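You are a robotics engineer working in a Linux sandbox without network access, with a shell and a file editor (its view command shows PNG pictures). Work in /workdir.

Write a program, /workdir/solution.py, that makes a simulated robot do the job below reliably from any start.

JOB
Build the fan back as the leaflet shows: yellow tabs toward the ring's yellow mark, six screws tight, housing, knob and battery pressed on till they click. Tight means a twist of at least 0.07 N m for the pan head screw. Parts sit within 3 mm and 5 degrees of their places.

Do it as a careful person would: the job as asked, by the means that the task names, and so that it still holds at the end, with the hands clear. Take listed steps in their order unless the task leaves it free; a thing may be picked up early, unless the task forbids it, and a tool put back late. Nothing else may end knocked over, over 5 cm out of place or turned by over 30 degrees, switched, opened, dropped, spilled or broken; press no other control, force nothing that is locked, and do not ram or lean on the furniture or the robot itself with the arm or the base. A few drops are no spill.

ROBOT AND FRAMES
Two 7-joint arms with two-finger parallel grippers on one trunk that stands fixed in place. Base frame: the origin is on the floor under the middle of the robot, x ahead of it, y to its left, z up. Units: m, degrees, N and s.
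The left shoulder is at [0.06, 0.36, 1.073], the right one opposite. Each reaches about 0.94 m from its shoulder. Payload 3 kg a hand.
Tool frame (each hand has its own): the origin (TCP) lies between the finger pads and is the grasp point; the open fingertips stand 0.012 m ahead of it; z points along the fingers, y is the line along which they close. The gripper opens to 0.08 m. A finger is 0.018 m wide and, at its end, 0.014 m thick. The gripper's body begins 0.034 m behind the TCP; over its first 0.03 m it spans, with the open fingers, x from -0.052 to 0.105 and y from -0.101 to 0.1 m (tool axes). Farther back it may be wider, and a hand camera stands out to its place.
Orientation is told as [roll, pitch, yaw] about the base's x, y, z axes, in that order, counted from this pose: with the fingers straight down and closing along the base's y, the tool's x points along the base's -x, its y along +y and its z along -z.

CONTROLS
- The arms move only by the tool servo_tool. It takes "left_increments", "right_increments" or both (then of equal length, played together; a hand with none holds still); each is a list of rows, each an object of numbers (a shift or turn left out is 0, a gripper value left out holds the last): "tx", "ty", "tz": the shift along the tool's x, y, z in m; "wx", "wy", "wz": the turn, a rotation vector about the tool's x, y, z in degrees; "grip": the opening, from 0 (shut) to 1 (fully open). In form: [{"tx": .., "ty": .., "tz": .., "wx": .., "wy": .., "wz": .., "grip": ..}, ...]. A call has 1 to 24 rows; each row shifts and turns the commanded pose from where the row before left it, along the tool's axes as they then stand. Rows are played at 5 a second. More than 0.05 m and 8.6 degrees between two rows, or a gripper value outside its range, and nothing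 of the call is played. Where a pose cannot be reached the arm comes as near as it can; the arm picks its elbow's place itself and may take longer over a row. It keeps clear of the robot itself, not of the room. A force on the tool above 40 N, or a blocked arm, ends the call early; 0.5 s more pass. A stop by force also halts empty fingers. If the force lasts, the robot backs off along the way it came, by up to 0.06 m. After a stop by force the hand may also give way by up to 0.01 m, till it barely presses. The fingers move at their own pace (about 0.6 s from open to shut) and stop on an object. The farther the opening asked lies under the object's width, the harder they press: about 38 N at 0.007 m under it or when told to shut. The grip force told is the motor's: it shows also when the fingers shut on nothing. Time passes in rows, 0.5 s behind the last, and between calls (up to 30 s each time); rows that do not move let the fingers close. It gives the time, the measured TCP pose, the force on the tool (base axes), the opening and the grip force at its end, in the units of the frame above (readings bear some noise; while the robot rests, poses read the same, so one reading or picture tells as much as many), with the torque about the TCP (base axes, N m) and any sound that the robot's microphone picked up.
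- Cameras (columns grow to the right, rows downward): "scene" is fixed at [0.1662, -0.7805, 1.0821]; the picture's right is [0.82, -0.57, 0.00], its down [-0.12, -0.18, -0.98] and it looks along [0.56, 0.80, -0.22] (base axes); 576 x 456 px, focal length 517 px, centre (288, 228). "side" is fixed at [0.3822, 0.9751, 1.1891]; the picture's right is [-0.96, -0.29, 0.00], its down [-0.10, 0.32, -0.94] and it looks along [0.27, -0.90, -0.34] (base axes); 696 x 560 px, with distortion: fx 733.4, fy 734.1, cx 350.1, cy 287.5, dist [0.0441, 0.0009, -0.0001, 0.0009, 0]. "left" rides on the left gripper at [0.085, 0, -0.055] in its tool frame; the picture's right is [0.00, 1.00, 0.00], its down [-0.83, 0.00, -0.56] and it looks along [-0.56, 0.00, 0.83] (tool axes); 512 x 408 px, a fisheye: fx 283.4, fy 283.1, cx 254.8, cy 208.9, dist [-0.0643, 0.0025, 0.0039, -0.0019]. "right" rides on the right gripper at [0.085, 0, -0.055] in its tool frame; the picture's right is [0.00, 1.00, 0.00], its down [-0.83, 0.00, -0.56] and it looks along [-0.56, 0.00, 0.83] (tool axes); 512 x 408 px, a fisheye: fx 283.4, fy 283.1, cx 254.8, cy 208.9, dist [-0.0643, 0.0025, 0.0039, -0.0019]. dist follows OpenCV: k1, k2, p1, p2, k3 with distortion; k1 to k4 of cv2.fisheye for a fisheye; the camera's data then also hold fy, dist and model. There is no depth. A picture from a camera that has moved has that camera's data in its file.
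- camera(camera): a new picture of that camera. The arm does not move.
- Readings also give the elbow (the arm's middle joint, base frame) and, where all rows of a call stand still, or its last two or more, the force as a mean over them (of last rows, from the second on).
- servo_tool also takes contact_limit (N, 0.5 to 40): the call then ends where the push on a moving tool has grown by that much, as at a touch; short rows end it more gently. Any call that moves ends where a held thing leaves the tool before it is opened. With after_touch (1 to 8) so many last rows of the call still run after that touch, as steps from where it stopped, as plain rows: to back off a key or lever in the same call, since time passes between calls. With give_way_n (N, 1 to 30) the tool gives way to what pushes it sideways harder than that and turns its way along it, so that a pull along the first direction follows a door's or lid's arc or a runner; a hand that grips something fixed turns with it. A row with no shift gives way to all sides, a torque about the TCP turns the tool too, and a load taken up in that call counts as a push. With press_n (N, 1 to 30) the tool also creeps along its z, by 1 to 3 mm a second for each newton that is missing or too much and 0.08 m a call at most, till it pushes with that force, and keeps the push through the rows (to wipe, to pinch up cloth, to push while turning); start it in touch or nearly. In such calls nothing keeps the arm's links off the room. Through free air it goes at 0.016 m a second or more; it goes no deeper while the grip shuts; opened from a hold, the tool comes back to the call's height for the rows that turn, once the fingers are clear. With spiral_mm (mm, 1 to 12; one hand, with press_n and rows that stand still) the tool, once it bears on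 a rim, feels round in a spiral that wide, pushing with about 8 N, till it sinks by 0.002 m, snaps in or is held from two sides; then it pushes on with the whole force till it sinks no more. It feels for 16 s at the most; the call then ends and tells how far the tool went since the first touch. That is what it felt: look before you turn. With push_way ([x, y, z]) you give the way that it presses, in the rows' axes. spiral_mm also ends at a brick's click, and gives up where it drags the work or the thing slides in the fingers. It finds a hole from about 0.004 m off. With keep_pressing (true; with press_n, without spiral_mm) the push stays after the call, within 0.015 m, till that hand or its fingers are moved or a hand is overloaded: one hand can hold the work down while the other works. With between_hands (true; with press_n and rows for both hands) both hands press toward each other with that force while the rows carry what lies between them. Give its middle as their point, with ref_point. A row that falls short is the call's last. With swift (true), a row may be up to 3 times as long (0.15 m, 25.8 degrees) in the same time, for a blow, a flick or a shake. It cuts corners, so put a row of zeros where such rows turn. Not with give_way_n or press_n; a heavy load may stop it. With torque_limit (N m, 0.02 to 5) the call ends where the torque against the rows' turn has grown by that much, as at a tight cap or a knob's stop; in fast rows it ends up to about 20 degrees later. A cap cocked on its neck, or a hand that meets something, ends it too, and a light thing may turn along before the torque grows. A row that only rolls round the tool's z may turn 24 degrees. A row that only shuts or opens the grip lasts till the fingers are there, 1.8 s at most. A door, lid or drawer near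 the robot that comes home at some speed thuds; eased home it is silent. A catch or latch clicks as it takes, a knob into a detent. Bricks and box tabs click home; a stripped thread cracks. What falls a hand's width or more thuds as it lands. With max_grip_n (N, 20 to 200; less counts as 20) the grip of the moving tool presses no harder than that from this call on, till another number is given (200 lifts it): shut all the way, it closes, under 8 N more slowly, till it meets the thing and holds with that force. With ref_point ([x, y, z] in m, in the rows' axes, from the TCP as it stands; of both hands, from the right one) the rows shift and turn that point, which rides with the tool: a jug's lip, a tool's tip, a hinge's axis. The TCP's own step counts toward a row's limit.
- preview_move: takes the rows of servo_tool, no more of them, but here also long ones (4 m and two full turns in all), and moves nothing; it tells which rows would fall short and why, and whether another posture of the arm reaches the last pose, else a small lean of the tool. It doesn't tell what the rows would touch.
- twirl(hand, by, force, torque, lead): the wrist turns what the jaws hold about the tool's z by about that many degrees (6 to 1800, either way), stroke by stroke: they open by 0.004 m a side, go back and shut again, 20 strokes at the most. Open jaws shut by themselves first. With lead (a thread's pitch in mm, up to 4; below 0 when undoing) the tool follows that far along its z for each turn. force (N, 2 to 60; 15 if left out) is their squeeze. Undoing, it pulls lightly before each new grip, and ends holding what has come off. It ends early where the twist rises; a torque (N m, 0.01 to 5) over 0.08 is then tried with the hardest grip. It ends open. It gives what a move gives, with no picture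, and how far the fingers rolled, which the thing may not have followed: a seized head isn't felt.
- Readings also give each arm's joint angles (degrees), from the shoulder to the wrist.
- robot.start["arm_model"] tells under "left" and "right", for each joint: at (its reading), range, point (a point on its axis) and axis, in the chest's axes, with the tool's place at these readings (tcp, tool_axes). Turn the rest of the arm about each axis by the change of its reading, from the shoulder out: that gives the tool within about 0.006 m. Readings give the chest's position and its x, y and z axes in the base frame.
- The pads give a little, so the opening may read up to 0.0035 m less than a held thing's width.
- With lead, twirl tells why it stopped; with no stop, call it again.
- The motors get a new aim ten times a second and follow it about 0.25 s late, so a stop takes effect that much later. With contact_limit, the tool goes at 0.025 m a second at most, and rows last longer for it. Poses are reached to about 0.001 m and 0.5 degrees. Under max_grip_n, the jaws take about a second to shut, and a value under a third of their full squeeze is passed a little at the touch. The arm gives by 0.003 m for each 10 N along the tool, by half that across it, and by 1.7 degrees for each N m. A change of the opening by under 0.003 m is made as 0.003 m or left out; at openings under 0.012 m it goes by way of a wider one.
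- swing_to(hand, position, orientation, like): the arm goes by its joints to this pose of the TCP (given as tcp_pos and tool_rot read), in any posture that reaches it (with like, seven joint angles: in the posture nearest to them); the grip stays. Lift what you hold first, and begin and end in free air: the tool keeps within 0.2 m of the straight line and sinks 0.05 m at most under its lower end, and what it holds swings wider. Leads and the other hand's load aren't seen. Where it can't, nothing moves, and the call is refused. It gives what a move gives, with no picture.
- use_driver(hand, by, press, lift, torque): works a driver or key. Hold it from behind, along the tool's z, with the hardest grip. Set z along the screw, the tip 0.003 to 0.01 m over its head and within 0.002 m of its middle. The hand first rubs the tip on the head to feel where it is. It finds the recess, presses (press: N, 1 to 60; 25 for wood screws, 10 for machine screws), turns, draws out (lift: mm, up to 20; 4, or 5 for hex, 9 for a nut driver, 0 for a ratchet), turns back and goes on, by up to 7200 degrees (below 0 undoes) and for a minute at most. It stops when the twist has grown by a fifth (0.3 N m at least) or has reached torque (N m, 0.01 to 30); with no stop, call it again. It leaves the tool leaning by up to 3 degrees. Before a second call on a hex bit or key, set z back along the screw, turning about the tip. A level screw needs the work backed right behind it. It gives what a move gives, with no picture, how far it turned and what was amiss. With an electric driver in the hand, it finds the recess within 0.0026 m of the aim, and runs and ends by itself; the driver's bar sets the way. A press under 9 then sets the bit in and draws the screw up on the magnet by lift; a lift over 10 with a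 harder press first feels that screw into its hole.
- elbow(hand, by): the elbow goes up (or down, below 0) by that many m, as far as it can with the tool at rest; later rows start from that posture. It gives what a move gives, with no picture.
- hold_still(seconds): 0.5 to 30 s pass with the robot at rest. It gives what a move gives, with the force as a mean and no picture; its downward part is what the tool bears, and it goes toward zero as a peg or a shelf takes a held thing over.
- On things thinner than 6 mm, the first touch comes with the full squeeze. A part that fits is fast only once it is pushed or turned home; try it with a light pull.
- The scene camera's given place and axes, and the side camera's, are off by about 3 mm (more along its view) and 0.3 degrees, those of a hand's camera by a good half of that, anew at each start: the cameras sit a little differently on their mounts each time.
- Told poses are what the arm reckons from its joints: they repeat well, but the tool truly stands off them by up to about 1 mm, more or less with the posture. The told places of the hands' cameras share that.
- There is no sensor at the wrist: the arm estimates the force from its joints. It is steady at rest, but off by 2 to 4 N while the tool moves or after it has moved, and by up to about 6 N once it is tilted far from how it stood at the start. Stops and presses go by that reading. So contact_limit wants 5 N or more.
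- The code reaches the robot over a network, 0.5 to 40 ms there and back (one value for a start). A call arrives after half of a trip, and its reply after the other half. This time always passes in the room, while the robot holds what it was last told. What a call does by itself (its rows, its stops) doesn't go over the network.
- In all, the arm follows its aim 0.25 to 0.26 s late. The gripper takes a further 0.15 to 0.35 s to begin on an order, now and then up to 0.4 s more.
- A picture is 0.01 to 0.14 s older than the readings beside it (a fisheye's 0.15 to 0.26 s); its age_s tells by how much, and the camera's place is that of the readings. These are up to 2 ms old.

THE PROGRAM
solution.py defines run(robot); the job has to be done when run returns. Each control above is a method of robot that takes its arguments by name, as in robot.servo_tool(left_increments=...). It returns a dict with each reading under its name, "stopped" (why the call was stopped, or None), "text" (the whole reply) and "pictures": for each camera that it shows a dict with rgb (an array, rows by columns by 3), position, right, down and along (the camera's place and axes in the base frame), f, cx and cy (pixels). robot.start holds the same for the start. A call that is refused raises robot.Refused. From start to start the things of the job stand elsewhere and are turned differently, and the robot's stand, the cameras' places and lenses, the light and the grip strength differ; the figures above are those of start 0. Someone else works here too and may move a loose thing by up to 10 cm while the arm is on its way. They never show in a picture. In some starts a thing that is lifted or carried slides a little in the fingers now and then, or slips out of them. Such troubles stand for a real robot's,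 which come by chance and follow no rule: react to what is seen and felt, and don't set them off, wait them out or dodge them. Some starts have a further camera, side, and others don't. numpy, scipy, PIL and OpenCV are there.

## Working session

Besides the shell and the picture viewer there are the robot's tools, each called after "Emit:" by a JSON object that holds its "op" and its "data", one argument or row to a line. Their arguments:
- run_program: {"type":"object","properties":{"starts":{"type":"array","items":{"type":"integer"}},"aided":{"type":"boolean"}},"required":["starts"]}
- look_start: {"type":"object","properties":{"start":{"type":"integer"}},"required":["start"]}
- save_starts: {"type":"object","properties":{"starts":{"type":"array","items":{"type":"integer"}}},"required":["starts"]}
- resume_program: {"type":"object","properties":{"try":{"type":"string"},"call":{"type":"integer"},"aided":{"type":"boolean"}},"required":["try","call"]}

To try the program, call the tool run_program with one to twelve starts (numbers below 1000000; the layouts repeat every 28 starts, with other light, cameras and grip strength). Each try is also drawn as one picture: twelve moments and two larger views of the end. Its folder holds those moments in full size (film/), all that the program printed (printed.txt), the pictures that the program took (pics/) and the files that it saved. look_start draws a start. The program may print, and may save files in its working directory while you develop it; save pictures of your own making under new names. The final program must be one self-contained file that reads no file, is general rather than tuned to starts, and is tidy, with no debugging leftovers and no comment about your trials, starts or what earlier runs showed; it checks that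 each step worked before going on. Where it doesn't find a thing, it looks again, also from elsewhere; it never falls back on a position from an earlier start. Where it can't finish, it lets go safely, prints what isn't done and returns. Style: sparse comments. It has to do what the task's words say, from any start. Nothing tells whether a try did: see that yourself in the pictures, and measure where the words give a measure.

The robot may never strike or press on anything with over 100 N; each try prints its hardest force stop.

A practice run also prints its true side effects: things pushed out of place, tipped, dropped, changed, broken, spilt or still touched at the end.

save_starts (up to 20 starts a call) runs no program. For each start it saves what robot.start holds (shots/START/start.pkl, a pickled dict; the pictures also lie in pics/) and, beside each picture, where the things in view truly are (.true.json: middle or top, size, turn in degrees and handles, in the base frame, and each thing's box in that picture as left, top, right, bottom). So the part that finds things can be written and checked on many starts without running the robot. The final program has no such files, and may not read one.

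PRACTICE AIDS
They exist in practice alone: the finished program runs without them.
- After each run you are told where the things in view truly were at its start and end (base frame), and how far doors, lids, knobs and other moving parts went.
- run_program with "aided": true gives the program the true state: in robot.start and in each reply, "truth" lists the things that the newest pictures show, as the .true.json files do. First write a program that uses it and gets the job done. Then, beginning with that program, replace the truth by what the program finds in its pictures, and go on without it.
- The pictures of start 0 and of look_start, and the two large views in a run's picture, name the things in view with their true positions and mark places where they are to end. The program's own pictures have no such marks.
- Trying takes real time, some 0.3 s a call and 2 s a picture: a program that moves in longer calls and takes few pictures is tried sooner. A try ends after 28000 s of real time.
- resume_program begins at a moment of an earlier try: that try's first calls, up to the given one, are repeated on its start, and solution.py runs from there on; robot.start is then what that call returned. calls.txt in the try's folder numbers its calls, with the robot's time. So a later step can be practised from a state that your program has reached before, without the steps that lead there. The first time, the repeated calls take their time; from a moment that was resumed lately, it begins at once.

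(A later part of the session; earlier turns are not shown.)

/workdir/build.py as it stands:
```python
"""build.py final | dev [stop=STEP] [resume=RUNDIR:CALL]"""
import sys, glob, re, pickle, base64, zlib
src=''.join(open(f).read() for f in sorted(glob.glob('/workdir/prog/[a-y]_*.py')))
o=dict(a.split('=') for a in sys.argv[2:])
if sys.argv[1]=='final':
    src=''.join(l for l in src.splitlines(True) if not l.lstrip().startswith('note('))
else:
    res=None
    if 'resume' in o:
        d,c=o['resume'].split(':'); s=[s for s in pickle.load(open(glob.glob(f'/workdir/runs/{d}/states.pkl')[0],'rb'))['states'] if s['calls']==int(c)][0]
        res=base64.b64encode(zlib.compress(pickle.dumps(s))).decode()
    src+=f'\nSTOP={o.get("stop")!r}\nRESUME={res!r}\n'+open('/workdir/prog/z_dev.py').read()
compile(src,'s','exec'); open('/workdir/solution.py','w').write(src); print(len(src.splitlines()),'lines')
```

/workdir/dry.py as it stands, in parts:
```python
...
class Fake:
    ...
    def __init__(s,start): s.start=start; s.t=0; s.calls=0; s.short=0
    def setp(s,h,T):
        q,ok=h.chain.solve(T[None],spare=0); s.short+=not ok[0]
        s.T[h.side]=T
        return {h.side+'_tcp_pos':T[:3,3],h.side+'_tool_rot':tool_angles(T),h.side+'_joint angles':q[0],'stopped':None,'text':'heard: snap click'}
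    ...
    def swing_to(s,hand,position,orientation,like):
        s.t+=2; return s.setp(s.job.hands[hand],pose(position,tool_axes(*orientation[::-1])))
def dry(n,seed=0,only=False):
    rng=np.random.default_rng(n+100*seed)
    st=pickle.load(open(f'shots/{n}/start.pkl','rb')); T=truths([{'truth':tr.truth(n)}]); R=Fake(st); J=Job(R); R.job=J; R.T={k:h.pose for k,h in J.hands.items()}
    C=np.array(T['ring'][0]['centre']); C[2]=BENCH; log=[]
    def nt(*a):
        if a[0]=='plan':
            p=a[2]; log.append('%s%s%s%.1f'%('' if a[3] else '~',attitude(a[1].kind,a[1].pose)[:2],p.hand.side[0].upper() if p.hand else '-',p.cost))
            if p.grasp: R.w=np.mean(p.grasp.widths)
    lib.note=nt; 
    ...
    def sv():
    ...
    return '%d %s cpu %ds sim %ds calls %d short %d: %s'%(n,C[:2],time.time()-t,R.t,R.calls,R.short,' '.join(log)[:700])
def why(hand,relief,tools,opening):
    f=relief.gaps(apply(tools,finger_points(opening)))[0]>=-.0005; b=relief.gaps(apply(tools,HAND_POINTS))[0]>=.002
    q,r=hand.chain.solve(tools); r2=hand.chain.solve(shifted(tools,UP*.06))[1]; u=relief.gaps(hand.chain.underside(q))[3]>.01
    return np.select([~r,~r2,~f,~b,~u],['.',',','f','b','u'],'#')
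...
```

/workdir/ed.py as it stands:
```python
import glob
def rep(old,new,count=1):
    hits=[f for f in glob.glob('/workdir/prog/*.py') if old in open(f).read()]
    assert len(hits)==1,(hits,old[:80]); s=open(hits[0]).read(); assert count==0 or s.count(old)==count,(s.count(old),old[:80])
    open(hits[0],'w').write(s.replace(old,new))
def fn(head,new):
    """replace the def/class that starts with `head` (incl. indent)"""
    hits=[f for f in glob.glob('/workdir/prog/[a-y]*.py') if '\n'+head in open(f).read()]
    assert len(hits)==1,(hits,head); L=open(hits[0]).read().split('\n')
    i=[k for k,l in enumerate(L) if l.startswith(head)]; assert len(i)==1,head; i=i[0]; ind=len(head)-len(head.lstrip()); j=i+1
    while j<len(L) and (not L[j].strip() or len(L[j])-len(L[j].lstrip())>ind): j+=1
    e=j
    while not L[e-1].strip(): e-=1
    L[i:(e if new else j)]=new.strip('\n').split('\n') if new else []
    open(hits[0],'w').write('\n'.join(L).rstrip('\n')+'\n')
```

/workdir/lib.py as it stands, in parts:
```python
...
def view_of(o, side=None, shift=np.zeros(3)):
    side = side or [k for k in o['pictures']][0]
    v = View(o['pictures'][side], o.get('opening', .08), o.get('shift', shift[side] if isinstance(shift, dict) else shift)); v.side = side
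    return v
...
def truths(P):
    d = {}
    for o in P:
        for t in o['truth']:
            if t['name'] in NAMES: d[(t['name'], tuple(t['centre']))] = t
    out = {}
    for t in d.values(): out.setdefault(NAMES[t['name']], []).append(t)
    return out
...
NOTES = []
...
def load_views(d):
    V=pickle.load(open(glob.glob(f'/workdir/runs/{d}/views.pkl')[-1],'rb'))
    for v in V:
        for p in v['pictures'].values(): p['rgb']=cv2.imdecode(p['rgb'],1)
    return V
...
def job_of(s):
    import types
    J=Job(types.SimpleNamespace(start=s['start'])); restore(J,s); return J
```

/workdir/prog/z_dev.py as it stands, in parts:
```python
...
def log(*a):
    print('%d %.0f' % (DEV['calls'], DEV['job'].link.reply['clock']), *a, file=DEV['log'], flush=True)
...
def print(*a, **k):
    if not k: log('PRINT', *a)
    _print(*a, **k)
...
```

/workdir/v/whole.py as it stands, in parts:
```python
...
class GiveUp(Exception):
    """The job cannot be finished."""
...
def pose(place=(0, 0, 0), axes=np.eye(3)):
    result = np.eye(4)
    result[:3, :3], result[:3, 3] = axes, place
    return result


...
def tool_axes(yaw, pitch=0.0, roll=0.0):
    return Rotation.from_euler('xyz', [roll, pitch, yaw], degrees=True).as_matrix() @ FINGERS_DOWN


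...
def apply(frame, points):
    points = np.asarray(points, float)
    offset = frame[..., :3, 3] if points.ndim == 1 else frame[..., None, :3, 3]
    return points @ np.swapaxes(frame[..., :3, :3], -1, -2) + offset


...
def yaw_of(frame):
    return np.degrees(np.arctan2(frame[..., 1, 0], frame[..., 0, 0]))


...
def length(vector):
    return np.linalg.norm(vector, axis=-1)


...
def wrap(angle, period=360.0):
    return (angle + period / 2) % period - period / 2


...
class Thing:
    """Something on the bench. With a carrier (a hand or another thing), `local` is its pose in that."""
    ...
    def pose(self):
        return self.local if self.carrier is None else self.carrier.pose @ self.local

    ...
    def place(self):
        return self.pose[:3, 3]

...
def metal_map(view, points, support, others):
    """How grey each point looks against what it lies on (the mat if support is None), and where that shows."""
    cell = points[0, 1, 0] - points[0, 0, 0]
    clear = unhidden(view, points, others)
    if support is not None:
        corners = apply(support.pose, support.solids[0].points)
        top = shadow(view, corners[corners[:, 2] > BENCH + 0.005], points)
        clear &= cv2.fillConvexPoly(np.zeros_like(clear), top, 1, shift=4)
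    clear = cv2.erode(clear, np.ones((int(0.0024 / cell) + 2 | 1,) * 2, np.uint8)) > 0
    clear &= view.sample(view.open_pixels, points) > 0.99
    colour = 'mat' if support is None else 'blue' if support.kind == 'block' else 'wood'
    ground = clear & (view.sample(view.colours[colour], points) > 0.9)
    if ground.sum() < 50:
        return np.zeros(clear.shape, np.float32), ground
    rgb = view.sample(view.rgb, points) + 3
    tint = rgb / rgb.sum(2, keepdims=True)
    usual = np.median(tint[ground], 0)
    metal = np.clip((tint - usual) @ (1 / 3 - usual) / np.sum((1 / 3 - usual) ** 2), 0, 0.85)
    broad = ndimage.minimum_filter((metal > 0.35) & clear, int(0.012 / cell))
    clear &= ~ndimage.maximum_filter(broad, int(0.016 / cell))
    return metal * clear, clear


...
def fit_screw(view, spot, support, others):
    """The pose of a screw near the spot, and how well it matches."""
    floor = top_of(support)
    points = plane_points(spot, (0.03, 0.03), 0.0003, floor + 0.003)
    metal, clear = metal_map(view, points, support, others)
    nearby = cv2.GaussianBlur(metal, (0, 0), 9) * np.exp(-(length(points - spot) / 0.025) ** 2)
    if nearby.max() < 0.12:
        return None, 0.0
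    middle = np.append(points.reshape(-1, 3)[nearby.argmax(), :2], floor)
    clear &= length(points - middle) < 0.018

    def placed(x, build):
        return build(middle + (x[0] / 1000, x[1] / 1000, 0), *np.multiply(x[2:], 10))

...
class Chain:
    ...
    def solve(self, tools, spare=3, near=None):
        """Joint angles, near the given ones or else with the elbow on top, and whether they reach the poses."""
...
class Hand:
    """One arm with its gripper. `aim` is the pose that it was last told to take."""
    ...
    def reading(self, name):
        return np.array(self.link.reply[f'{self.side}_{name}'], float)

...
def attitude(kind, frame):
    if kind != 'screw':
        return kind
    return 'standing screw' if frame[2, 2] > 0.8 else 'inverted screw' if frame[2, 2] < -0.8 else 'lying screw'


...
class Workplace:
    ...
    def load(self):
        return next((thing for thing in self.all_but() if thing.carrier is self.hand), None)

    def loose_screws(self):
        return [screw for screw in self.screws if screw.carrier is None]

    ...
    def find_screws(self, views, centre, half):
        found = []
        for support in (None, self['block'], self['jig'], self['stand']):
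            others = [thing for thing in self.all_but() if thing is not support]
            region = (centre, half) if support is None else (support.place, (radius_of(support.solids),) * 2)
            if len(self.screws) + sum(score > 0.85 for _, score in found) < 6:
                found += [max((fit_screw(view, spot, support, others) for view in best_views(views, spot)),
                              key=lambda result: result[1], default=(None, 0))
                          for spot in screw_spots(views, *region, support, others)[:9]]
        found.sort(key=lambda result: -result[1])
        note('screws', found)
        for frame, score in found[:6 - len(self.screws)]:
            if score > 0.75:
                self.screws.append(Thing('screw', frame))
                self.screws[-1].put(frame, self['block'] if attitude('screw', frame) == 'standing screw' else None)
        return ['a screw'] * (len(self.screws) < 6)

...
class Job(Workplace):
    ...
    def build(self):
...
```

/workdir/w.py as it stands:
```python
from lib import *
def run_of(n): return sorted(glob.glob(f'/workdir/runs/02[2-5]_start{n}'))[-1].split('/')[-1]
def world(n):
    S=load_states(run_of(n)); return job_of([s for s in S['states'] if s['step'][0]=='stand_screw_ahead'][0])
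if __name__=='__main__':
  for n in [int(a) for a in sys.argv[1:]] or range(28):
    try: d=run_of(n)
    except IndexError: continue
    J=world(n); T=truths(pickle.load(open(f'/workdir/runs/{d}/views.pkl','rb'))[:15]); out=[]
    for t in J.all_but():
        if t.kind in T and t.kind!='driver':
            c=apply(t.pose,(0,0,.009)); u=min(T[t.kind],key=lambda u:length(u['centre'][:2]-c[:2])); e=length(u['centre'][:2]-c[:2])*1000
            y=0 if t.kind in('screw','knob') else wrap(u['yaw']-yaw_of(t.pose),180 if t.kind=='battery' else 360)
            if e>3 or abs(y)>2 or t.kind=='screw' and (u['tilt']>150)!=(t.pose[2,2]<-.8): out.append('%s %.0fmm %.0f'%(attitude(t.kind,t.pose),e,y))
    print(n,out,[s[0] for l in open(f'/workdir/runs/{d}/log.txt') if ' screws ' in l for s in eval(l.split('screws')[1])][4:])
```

View /workdir/v/a.png

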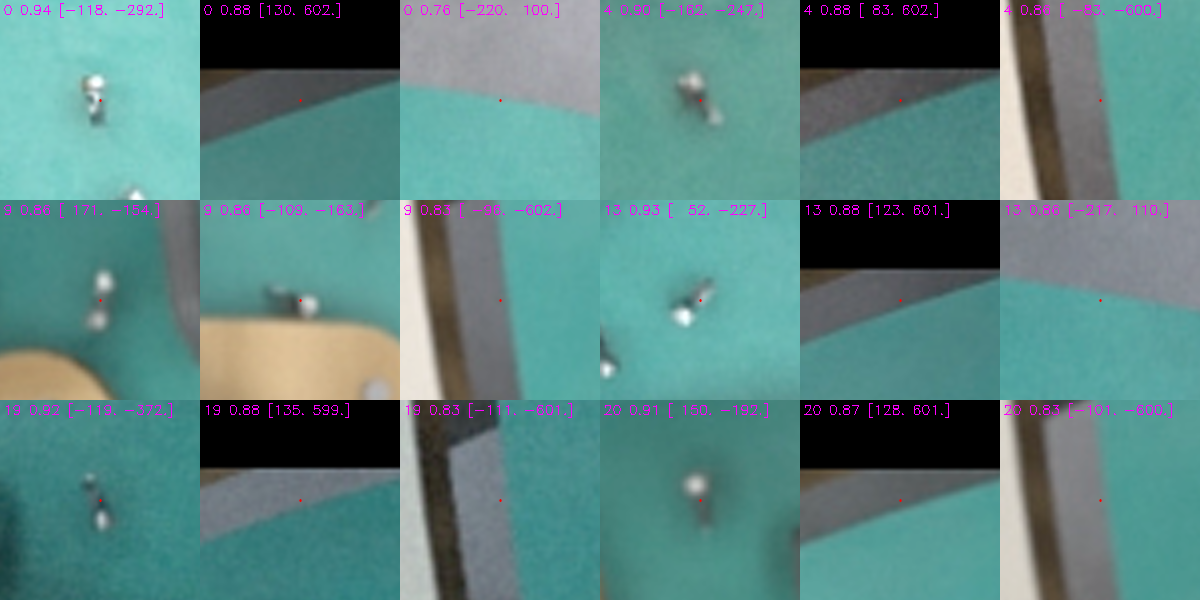

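```bash
cd /workdir && export OMP_NUM_THREADS=1 OPENBLAS_NUM_THREADS=1; python - <<'E'
from ed import *
rep('''    metal = np.clip((tint - usual) @ (1 / 3 - usual) / np.sum((1 / 3 - usual) ** 2), 0, 0.85)
    broad = ndimage.minimum_filter((metal > 0.35) & clear, int(0.012 / cell))
    clear &= ~ndimage.maximum_filter(broad, int(0.016 / cell))
    return metal * clear, clear
''','''    return np.clip((tint - usual) @ (1 / 3 - usual) / np.sum((1 / 3 - usual) ** 2), 0, 0.85) * clear, clear
''')
rep('''    nearby = cv2.GaussianBlur(metal, (0, 0), 9) *''','''    clear &= ~ndimage.maximum_filter(ndimage.minimum_filter(metal > 0.35, 40), 70)
    nearby = cv2.GaussianBlur(metal * clear, (0, 0), 9) *''')
E
cat > sv.py <<'E'
from w import *
def one(n):
    d=run_of(n); R=load_views(d)[:15]; V=[view_of(v) for v in R[7:15]]; J=world(n); J.screws=[]; NOTES.clear(); T=np.array([t['centre'][:2] for t in truths(R)['screw']])
    J.find_screws(V,J['jig'].place[:2],(.35,.7)); F=[x for x in NOTES if x[0]=='screws'][0][1]
    pickle.dump([s.pose for s in J.screws],open(f'v/screws{n}.pkl','wb'))
    ok=[f is not None and length(T-apply(f,(0,0,.009))[:2]).min()<.008 for f,s in F]
    return '%d true %d min %.2f false %s spots %s'%(n,sum(ok),min(s for (f,s),o in zip(F,ok) if o),[(round(float(s),2),*((f[:2,3]-J['jig'].place[:2])*1000).astype(int).tolist()) for (f,s),o in zip(F,ok) if not o and s>.7],[sorted(x[1])[::-1] for x in NOTES if x[0]=='spots'])
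from multiprocessing import Pool
for r in Pool(2).imap(one,[int(a) for a in sys.argv[1:]] or range(28)): print(r)
E
time python sv.py
```

```text
0 true 6 min 0.93 false [] spots [[72, 68, 65, 62, 61, 58, 55]]
1 true 6 min 0.90 false [(0.72, -142, -324)] spots [[128, 80, 77, 73, 65, 63, 61, 13]]
2 true 6 min 0.93 false [] spots [[86, 75, 75, 75, 66, 62]]
3 true 6 min 0.93 false [] spots [[75, 70, 67, 59, 47, 45, 13]]
4 true 6 min 0.89 false [] spots [[112, 97, 95, 86, 78, 72, 37, 27, 15]]
5 true 6 min 0.91 false [] spots [[73, 66, 62, 57, 57, 54]]
6 true 6 min 0.92 false [] spots [[89, 86, 75, 74, 68, 65]]
7 true 6 min 0.92 false [(0.71, -166, 37)] spots [[84, 80, 75, 63, 60, 59, 20, 15]]
8 true 6 min 0.90 false [(0.76, -37, -395), (0.73, -131, 159)] spots [[107, 76, 69, 66, 63, 55, 50, 14]]
9 true 6 min 0.86 false [(0.73, 52, 192), (0.71, -162, -106)] spots [[88, 74, 69, 64, 60, 58, 39, 15]]
10 true 6 min 0.91 false [] spots [[81, 78, 76, 67, 64, 63, 22]]
11 true 6 min 0.90 false [] spots [[83, 69, 67, 62, 56, 48, 48, 26]]
12 true 6 min 0.93 false [] spots [[101, 98, 83, 74, 74, 70]]
13 true 6 min 0.93 false [(0.77, -81, -529)] spots [[61, 60, 57, 55, 54, 53, 20, 16, 13]]
14 true 6 min 0.93 false [] spots [[73, 67, 66, 64, 56, 48]]
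15 true 6 min 0.92 false [(0.71, 47, -388)] spots [[78, 77, 69, 62, 60, 52, 17]]
16 true 6 min 0.93 false [] spots [[94, 90, 78, 72, 70, 68]]
17 true 6 min 0.92 false [] spots [[87, 80, 76, 69, 67, 66, 17, 14]]
18 true 6 min 0.93 false [(0.71, -162, -86)] spots [[59, 51, 51, 49, 41, 37, 22]]
19 true 6 min 0.92 false [(0.75, -76, -436)] spots [[73, 68, 64, 58, 48, 37, 30]]
20 true 6 min 0.91 false [] spots [[92, 85, 84, 77, 75, 73]]
21 true 6 min 0.87 false [(0.78, -76, -434)] spots [[104, 101, 84, 84, 83, 83, 82, 29, 18, 16, 15, 13]]
22 true 6 min 0.88 false [] spots [[80, 76, 71, 69, 68, 63, 29, 20]]
23 true 6 min 0.90 false [(0.74, -159, 69)] spots [[59, 55, 54, 51, 47, 44, 26, 14]]
24 true 6 min 0.91 false [(0.71, -161, -96)] spots [[65, 60, 58, 58, 49, 49, 25]]
25 true 6 min 0.94 false [(0.77, 4, -256)] spots [[98, 89, 87, 82, 76, 74, 36, 30]]
26 true 6 min 0.89 false [(0.84, -52, -183), (0.76, -180, -324)] spots [[87, 74, 73, 71, 66, 59, 55, 34, 30]]
27 true 6 min 0.91 false [] spots [[68, 63, 61, 61, 56, 52, 32, 32, 14, 12]]
real	1m51.023s
user	3m22.074s
sys	0m12.545s
```

```bash
cd /workdir && export OMP_NUM_THREADS=1 OPENBLAS_NUM_THREADS=1; python - <<'E'
from ed import *
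rep("            if score > 0.75:","            if score > 0.8:")
s=open('w.py').read()
s=s.replace("return job_of([s for s in S['states'] if s['step'][0]=='stand_screw_ahead'][0])","J=job_of([s for s in S['states'] if s['step'][0]=='stand_screw_ahead'][0])\n    J.screws=[Thing('screw',f) for f in pickle.load(open(f'/workdir/v/screws{n}.pkl','rb'))]; return J")
open('w.py','w').write(s)
s=open('dry.py').read()
a=s.index('def dry('); b=s.index('def why(')
s=s[:a]+'''def dry(n,keep=False):
    J=world(n); R=Fake(J.link.reply); J.link.robot=R; R.job=J; R.T={k:h.aim for k,h in J.hands.items()}; C=J['jig'].place; log=[]
    def nt(*a):
        if a[0]=='plan':
            p=a[2]; log.append('%s%s%s%.1f'%('' if a[3] else '~',attitude(a[1].kind,a[1].pose)[:2],p.hand.side[0].upper() if p.hand else '-',p.cost))
            if p.grasp: R.w=np.mean(p.grasp.widths)
        if a[0]=='route' and len(a[1])>2: log.append('v')
        if a[0]=='reach': J.reach=a
    lib.note=nt
    def pr(*a):
        log.append('['+' '.join(a)+']')
        for t in J.loose_screws(): log.append('%s'%((t.place-C)[:2].round(3)))
        raise GiveUp('')
    lib.print=pr
    Hand.picture=lambda s:None
    J.update=lambda *a:True
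    t=time.time()
    try: J.build()
    except GiveUp as e: log.append('GIVEUP '+str(e))
    r='%d %s cpu %ds sim %ds short %d: %s'%(n,C[:2].round(2),time.time()-t,R.t,R.short,' '.join(log)[-900:])
    return (J,r) if keep else r
'''+s[b:]
s=s.replace("from lib import *","from w import *").replace("def setp(s,h,T):\n        q,ok=h.chain.solve(T[None],spare=0)","def setp(s,h,T,q=None):\n        q,ok=h.chain.solve(T[None],0,h.reading('joint angles') if q is None else q)").replace("pose(position,tool_axes(*orientation[::-1])))","pose(position,tool_axes(*orientation[::-1])),like)")
open('dry.py','w').write(s)
from w import *
for n in range(28):
    J=world(n); C=J['jig'].place; b=(J['block'].place-C-(-.03,-.235,0))[:2]*1000; s=(J['stand'].place-C-(.125,-.375,0))[:2]*1000
    if length(b)>3 or length(s)>3 or abs(wrap(yaw_of(J['block'].pose),180))>1: print(n,b.round(1),s.round(1),yaw_of(J['block'].pose))
E
python dry.py 14 | head -40
```

```text
14 [0.55 0.05] cpu 47s sim 748s short 0: lyR0.8 ~lyR4.0 lyR0.0 ~lyR2.4 lyR0.2 ~lyR7.1 lyR1.8 ~lyR3.3 lyL0.7 v ~lyL3.1 lyL0.5 guL0.0 stL1.1 stL1.1 stL2.8 stR3.4 drR0.0 haR3.6 stR0.8 stR0.7 drR0.0 hoR0.8 knR1.0 baR0.2
         18154961 function calls (18123875 primitive calls) in 47.596 seconds

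   Ordered by: cumulative time
   List reduced from 493 to 22 due to restriction <22>

   ncalls  tottime  percall  cumtime  percall filename:lineno(function)
        1    0.001    0.001   47.596   47.596 /workdir/dry.py:19(dry)
        1    0.000    0.000   47.576   47.576 /workdir/v/whole.py:1285(build)
       28    0.000    0.000   45.571    1.628 /workdir/v/whole.py:1307(attempt)
       19    0.000    0.000   31.478    1.657 /workdir/v/whole.py:1356(fetch)
        6    0.000    0.000   25.240    4.207 /workdir/v/whole.py:1492(stand_screw_ahead)
        6    0.009    0.001   25.240    4.207 /workdir/v/whole.py:1477(stand_screw)
      833    0.185    0.000   23.352    0.028 /workdir/v/whole.py:936(rate)
       24    0.010    0.000   21.998    0.917 /workdir/v/whole.py:1335(next_move)
      595    0.077    0.000   20.512    0.034 /workdir/v/whole.py:952(rate_grasps)
     2084    2.979    0.001   20.010    0.010 /workdir/v/whole.py:676(solve)
      255    5.152    0.020   19.593    0.077 /workdir/v/whole.py:909(__init__)
      146    0.027    0.000   18.298    0.125 /workdir/v/whole.py:1201(plan)
        2    0.003    0.002   13.174    6.587 /workdir/v/whole.py:1547(fasten)
78048/56271    0.058    0.000   12.715    0.000 {built-in method builtins.sorted}
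       88    0.000    0.000   12.669    0.144 /workdir/v/whole.py:1337(<genexpr>)
       64    0.069    0.001   12.668    0.198 /workdir/v/whole.py:1231(direct)
       52    0.012    0.000   12.087    0.232 /workdir/v/whole.py:1084(look)
     1020   11.266    0.011   11.266    0.011 {dilate}
    27777    3.486    0.000   10.754    0.000 /workdir/v/whole.py:664(forward)
        5    0.003    0.001    9.317    1.863 /workdir/v/whole.py:1244(detour)
       24    0.025    0.001    8.639    0.360 /workdir/v/whole.py:1383(pick_up)
       71    0.056    0.001    8.505    0.120 /workdir/v/whole.py:1048(travel)
```

```bash
cd /workdir && export OMP_NUM_THREADS=1 OPENBLAS_NUM_THREADS=1; python build.py dev; (nice python dry.py > v/dry1.txt 2>&1 &)
```

```text
1751 lines
```

Emit:
{"op": "run_program", "data": {
  "starts": [14,2],
  "aided": true
}}

```text
start 14: the program ran to its end; ended at 485 s after 335 calls; force stops 0; side effects: none; picture: runs/026_start14/film.png
truly, at the start (base frame, m): domed wire guard middle [0.577, 0.42, 0.787], turned -63.0 degrees; short carry handle middle [0.661, -0.182, 0.773], turned -90.0 degrees; pan head screw middle [0.587, -0.124, 0.753], turned -90.0 degrees; pan head screw middle [0.478, -0.25, 0.754], turned -74.0 degrees; pan head screw middle [0.49, -0.334, 0.754], turned 119.0 degrees; pan head screw middle [0.681, -0.131, 0.754], turned -102.0 degrees; pan head screw middle [0.383, -0.126, 0.754], turned 175.0 degrees; pan head screw middle [0.398, -0.174, 0.754], turned -139.0 degrees; control housing middle [0.576, -0.352, 0.766], turned 93.0 degrees; ribbed speed knob middle [0.596, -0.236, 0.758], turned -60.0 degrees; small battery middle [0.408, -0.265, 0.772], turned -163.0 degrees; electric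 cross screwdriver middle [0.679, -0.283, 0.909], turned -90.0 degrees; rim ring middle [0.555, 0.05, 0.778], turned -90.0 degrees; way bar (green end pushed in: it drives in; red: o middle [0.674, -0.283, 0.858], slid to 0.005 (shut -0.005, open 0.005); cross screwdriver middle [0.68, -0.366, 0.851], turned -90.0 degrees; leaflet middle [0.863, 0.009, 0.883], turned -98.0 degrees
truly, at the end (base frame, m): domed wire guard middle [0.577, 0.42, 0.787], turned -63.0 degrees; short carry handle middle [0.675, -0.133, 0.773], turned -90.0 degrees; pan head screw middle [0.469, -0.379, 0.753], turned -114.0 degrees; pan head screw middle [0.51, -0.185, 0.771], turned -120.0 degrees; pan head screw middle [0.54, -0.185, 0.771], turned -126.0 degrees; control housing middle [0.576, -0.352, 0.766], turned 93.0 degrees; ribbed speed knob middle [0.596, -0.236, 0.758], turned -60.0 degrees; small battery middle [0.408, -0.265, 0.772], turned -163.0 degrees
truly, parts that move: way bar (green end pushed in: it drives in; red: o slides from -5 (shut) to 5 (open) mm: 5 at the start, 5 to 5 on the way, 5 at the end; electric cross screwdriver shaft turns from 0 (shut) to 360 (open) degrees: -0 at the start, -0 to -0 on the way, -0 at the end
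stand_screw_ahead: swing_to was refused: it found no way there; nothing moved
stand_screw_ahead: the hand met something on its way down
stand_screw_ahead: the hand met something on its way down
stand_screw_ahead: the hand met something on its way down
stand_screw_ahead: the hand met something on its way down
stand_screw_ahead: the hand met something on its way down
stand_screw_ahead: the hand met something on its way down
stand_screw_ahead: the hand met something on its way down
Stopped, since stand_screw_ahead keeps failing. Not done: guard, handle, housing, knob, battery, 6 of the screws.

start 2: the program ran to its end; ended at 1235 s after 783 calls; force stops 0; side effects: none; picture: runs/026_start2/film.png
truly, at the start (base frame, m): domed wire guard middle [0.604, 0.462, 0.787], turned -51.0 degrees; short carry handle middle [0.706, -0.098, 0.773], turned -94.0 degrees; pan head screw middle [0.637, -0.151, 0.753], turned -16.0 degrees; pan head screw middle [0.403, -0.112, 0.754], turned 26.0 degrees; pan head screw middle [0.456, -0.176, 0.754], turned -32.0 degrees; pan head screw middle [0.657, -0.34, 0.754], turned 94.0 degrees; pan head screw middle [0.624, -0.212, 0.753], turned -116.0 degrees; control housing middle [0.593, -0.279, 0.766], turned -171.0 degrees; ribbed speed knob middle [0.487, -0.099, 0.758], turned -105.0 degrees; small battery middle [0.456, -0.263, 0.772], turned -66.0 degrees; electric cross screwdriver middle [0.729, -0.233, 0.909], turned -90.0 degrees; cross screwdriver middle [0.73, -0.316, 0.851], turned -90.0 degrees; way bar (green end pushed in: it drives in; red: o middle [0.724, -0.233, 0.858], slid to 0.005 (shut -0.005, open 0.005); electric cross screwdriver shaft middle [0.73, -0.233, 0.805], turned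 to -0.0 degrees (shut 0.0, open 360.0); rim ring middle [0.605, 0.1, 0.778], turned -90.0 degrees; leaflet middle [0.943, 0.038, 0.883], turned -94.0 degrees
truly, at the end (base frame, m): domed wire guard middle [0.607, 0.1, 0.822], turned -90.0 degrees; short carry handle middle [0.768, -0.128, 0.773], turned -99.0 degrees; pan head screw middle [0.698, 0.192, 0.792], turned 13.0 degrees; pan head screw middle [0.514, 0.008, 0.792], turned 159.0 degrees; pan head screw middle [0.59, -0.135, 0.771], turned -163.0 degrees; pan head screw middle [0.59, -0.165, 0.771], turned 180.0 degrees; pan head screw middle [0.514, 0.192, 0.792], turned -22.0 degrees; pan head screw middle [0.698, 0.008, 0.788], turned -71.0 degrees; control housing middle [0.593, -0.279, 0.766], turned -171.0 degrees; ribbed speed knob middle [0.487, -0.099, 0.758], turned -105.0 degrees; small battery middle [0.456, -0.263, 0.772], turned -66.0 degrees
truly, parts that move: way bar (green end pushed in: it drives in; red: o slides from -5 (shut) to 5 (open) mm: 5 at the start, 5 to 5 on the way, 5 at the end; electric cross screwdriver shaft turns from 0 (shut) to 360 (open) degrees: -0 at the start, -59394.8 to -0 on the way, -59394.8 at the end
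stand_screw_ahead: swing_to was refused: it found no way there; nothing moved
stand_screw_ahead: the grasp on the screw failed
stand_screw_ahead: the screw never came to lie well
tighten: the screw is not tight
tighten: the screw is not tight
tighten: the screw is not tight
tighten: the screw is not tight
tighten: the screw is not tight
tighten: the screw is not tight
Stopped, since tighten keeps failing. Not done: handle, housing, knob, battery, 6 of the screws.
```

```bash
cd /workdir && cat > lg <<'E'
#!/bin/bash
# lg RUN [fromcall [tocall]]
awk -v a=${2:-0} -v b=${3:-99999} '$1>=a && $1<=b' /workdir/runs/$1/log.txt | grep -v "  find \|  spots\|  screws \|it sank and bears" | sed -E 's/\(the readings are from after the stop\)//; s/; the commanded pose is now the measured one//; s/yaw 0.0 //; s/^([0-9]+) [0-9]+ +/\1 /; s/\.0([],])/\1/g; s/, / /g; s/ +/ /g; s/-0([] ])/0\1/g' | cut -c1-170
E
chmod +x lg; ./lg 026_start14 | grep -v "brought\|sunk" | head -75
```

```text
0 STEP find_ring ()
21 STEP survey ()
21 route via 1
22 swung off [ 9. 0. -9. 0. 0. 0. -0.] 0.3
37 swung off [ 12. -0. -12. -0. -1. 0. 0.] 0.8
48 STEP stand_screw_ahead ()
48 plan lying screw [392.5 -179.2 751.8] right 0.8 direct [ 0. 45. 41.]
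52 see screw v15 0.95 [-1 -1.2 0] 0.7 err [-0.1 0.6 0.5] tilt 79 [0.95 0.81 0.72]
59 gripped w 7.8 z -0.3 err [-0.3 -0.5 0.8] tilt 79
61 swung off [-6. 0. 7. -0. -1. -0. 1.] 0.4
64 see block v16 0.77 [0.5 -0.1 0] -0.4 
75 see block v17 0.76 [-0.1 0.4 0] -0.0 
75 see screw v17 0.95 [0 0 0] 120.2 err [-1.1 -0.2 0] tilt 0 [0.84 0.79 0.75 0.95]
75 STEP stand_screw_ahead ()
75 plan lying screw [480.3 -257.2 751.8] right 1.9 detour [ 0. 15. 45.]
79 see screw v18 0.93 [0.2 -1 0] 1.6 err [0.1 -0.3 0.5] tilt 79 [0.93 0.78 0.59]
86 gripped w 16.4 z -0.1 err [3.7 3.2 0.6] tilt 81
96 plan lying screw [421.3 -385.4 751.8] right 0.1 direct [ 0. 45. -90.]
101 see screw v19 0.96 [-8.6 -9.1 0] 61.7 err [0.5 -0.3 -0.5] tilt 80 [0.96 0.75 0.76]
101 plan lying screw [412.7 -394.5 751.8] right 0.1 direct [ 0. 45. -28.]
104 see screw v20 0.96 [0 -0.5 0] 0.4 err [0.5 0.1 -0.5] tilt 80 [0.96 0.8 0.7]
112 gripped w 7.8 z -0.4 err [-0.2 -0.1 0.9] tilt 80
114 swung off [-7. -0. 7. 0. -0. -0. 0.] 0.6
117 see block v21 0.74 [-0.2 0.7 0] 0.2 
122 felt [-0.9 -0.7 -1.3] F [1 0 1] w 7.8 err [0 -0.5 0.8] tilt 3 
129 see block v22 0.72 [0.1 0 0] 0.0 
129 see screw v22 0.95 [0 0 0] 100.0 err [-0.9 -1 0] tilt 0 [0.82 0.82 0.8 0.95]
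129 STEP stand_screw_ahead ()
129 plan lying screw [486 -329.5 751.8] right 0.9 detour [ 0. 0. -60.]
132 see screw v23 0.94 [-0.2 2.2 0] -2.6 err [0.1 1.2 0.5] tilt 79 [0.94 0.71 0.7]
140 gripped w 7.8 z -0.2 err [-1.1 0.9 0.7] tilt 79
147 plan lying screw [431.3 -385.4 751.8] right 0.0 direct [ 0. 45. -90.]
153 see screw v24 0.97 [-1.1 0.8 0] 1.4 err [0.6 0.4 -0.5] tilt 80 [0.97 0.79 0.72]
160 gripped w 7.8 z -0.2 err [0.7 0.6 0.7] tilt 81
162 PRINT stand_screw_ahead: swing_to was refused: it found no way there; nothing moved
169 STEP stand_screw_ahead ()
169 plan lying screw [594.9 -127.6 751.8] right 5.0 detour [ 0. 15. 101.]
175 see screw v25 0.97 [0.2 -0.2 0] 0.9 err [-0.6 -1 -0.5] tilt 80 [0.97 0.74 0.64]
179 PRINT stand_screw_ahead: the hand met something on its way down
181 STEP stand_screw_ahead ()
181 plan lying screw [595 -127.8 751.8] right 5.0 detour [ -0. 15. 102.]
186 see screw v26 0.97 [-0.3 0.1 0] -0.7 err [-0.4 -1.1 -0.5] tilt 80 [0.97 0.73 0.67]
193 gripped w 7.8 z 0.8 err [-0.5 -1.2 -0.3] tilt 83
201 plan lying screw [406.3 -185.4 751.8] right 0.0 direct [ 0. 45. 150.]
206 see screw v27 0.95 [-0.1 -2.2 0] -10.6 err [0.5 -0.1 -0.5] tilt 80 [0.95 0.81 0.71]
214 gripped w 7.8 z -0.3 err [0.1 -0.7 0.8] tilt 81
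218 see block v28 0.70 [0 -0.8 0] -0.1 
229 see block v29 0.68 [0 -0.1 0] 0.1 
229 see screw v29 0.95 [0 0 0] 100.1 err [-0.9 -0.1 0] tilt 0 [0.83 0.78 0.75 0.95]
229 STEP stand_screw_ahead ()
229 plan lying screw [376.1 -124.7 751.8] right 2.3 detour [ 0. 15. 177.]
232 see screw v30 0.95 [-1.5 0.9 0] -2.2 err [-0.4 -1.5 0.5] tilt 79 [0.95 0.84 0.88]
239 gripped w 7.8 z -0.4 err [0.1 -0.2 0.9] tilt 79
247 plan lying screw [396.3 -170.4 751.8] right 0.5 direct [ 0. 45. 150.]
252 see screw v31 0.94 [0 0.2 0] 1.0 err [0.4 -0.1 -0.5] tilt 80 [0.94 0.84 0.68]
259 gripped w 7.5 z -0.1 err [0.2 -0.3 0.6] tilt 80
261 swung off [-8. -0. 8. 0. -0. -1. 0.] 0.3
263 see block v32 0.69 [-0.2 0.6 0] -0.0 
274 see block v33 0.67 [0.1 0.4 0] 0.0 
274 see screw v33 0.95 [0 0 0] 100.1 err [-0.9 -1 0] tilt 0 [0.78 0.83 0.74 0.95]
274 STEP stand_screw_ahead ()
274 plan lying screw [678.8 -137.8 751.8] right 7.8 detour [ 0. 15. 119.]
278 see screw v34 0.91 [0.7 -0.1 0] 1.4 err [-0.7 -1.6 -0.5] tilt 80 [0.91 0.75 0.59]
281 PRINT stand_screw_ahead: the hand met something on its way down
283 STEP stand_screw_ahead ()
283 plan lying screw [679.5 -137.9 751.8] right 6.3 detour [ 0. 15. 120.]
288 see screw v35 0.92 [0.4 0.2 0] 2.4 err [-0.7 -1.9 -0.5] tilt 80 [0.92 0.75 0.63]
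291 PRINT stand_screw_ahead: the hand met something on its way down
293 STEP stand_screw_ahead ()
293 plan lying screw [679.9 -137.7 751.8] right 6.3 detour [ -0. 15. 123.]
298 see screw v36 0.89 [-0.2 -0.1 0] -0.9 err [-0.7 -1.7 -0.5] tilt 80 [0.89 0.7 0.62]
301 PRINT stand_screw_ahead: the hand met something on its way down
303 STEP stand_screw_ahead ()
303 plan lying screw [679.7 -137.9 751.8] right 6.3 detour [ 0. 15. 122.]
308 see screw v37 0.88 [-0.2 0 0] 0.1 err [-0.5 -1.8 -0.5] tilt 80 [0.88 0.69 0.58]
```

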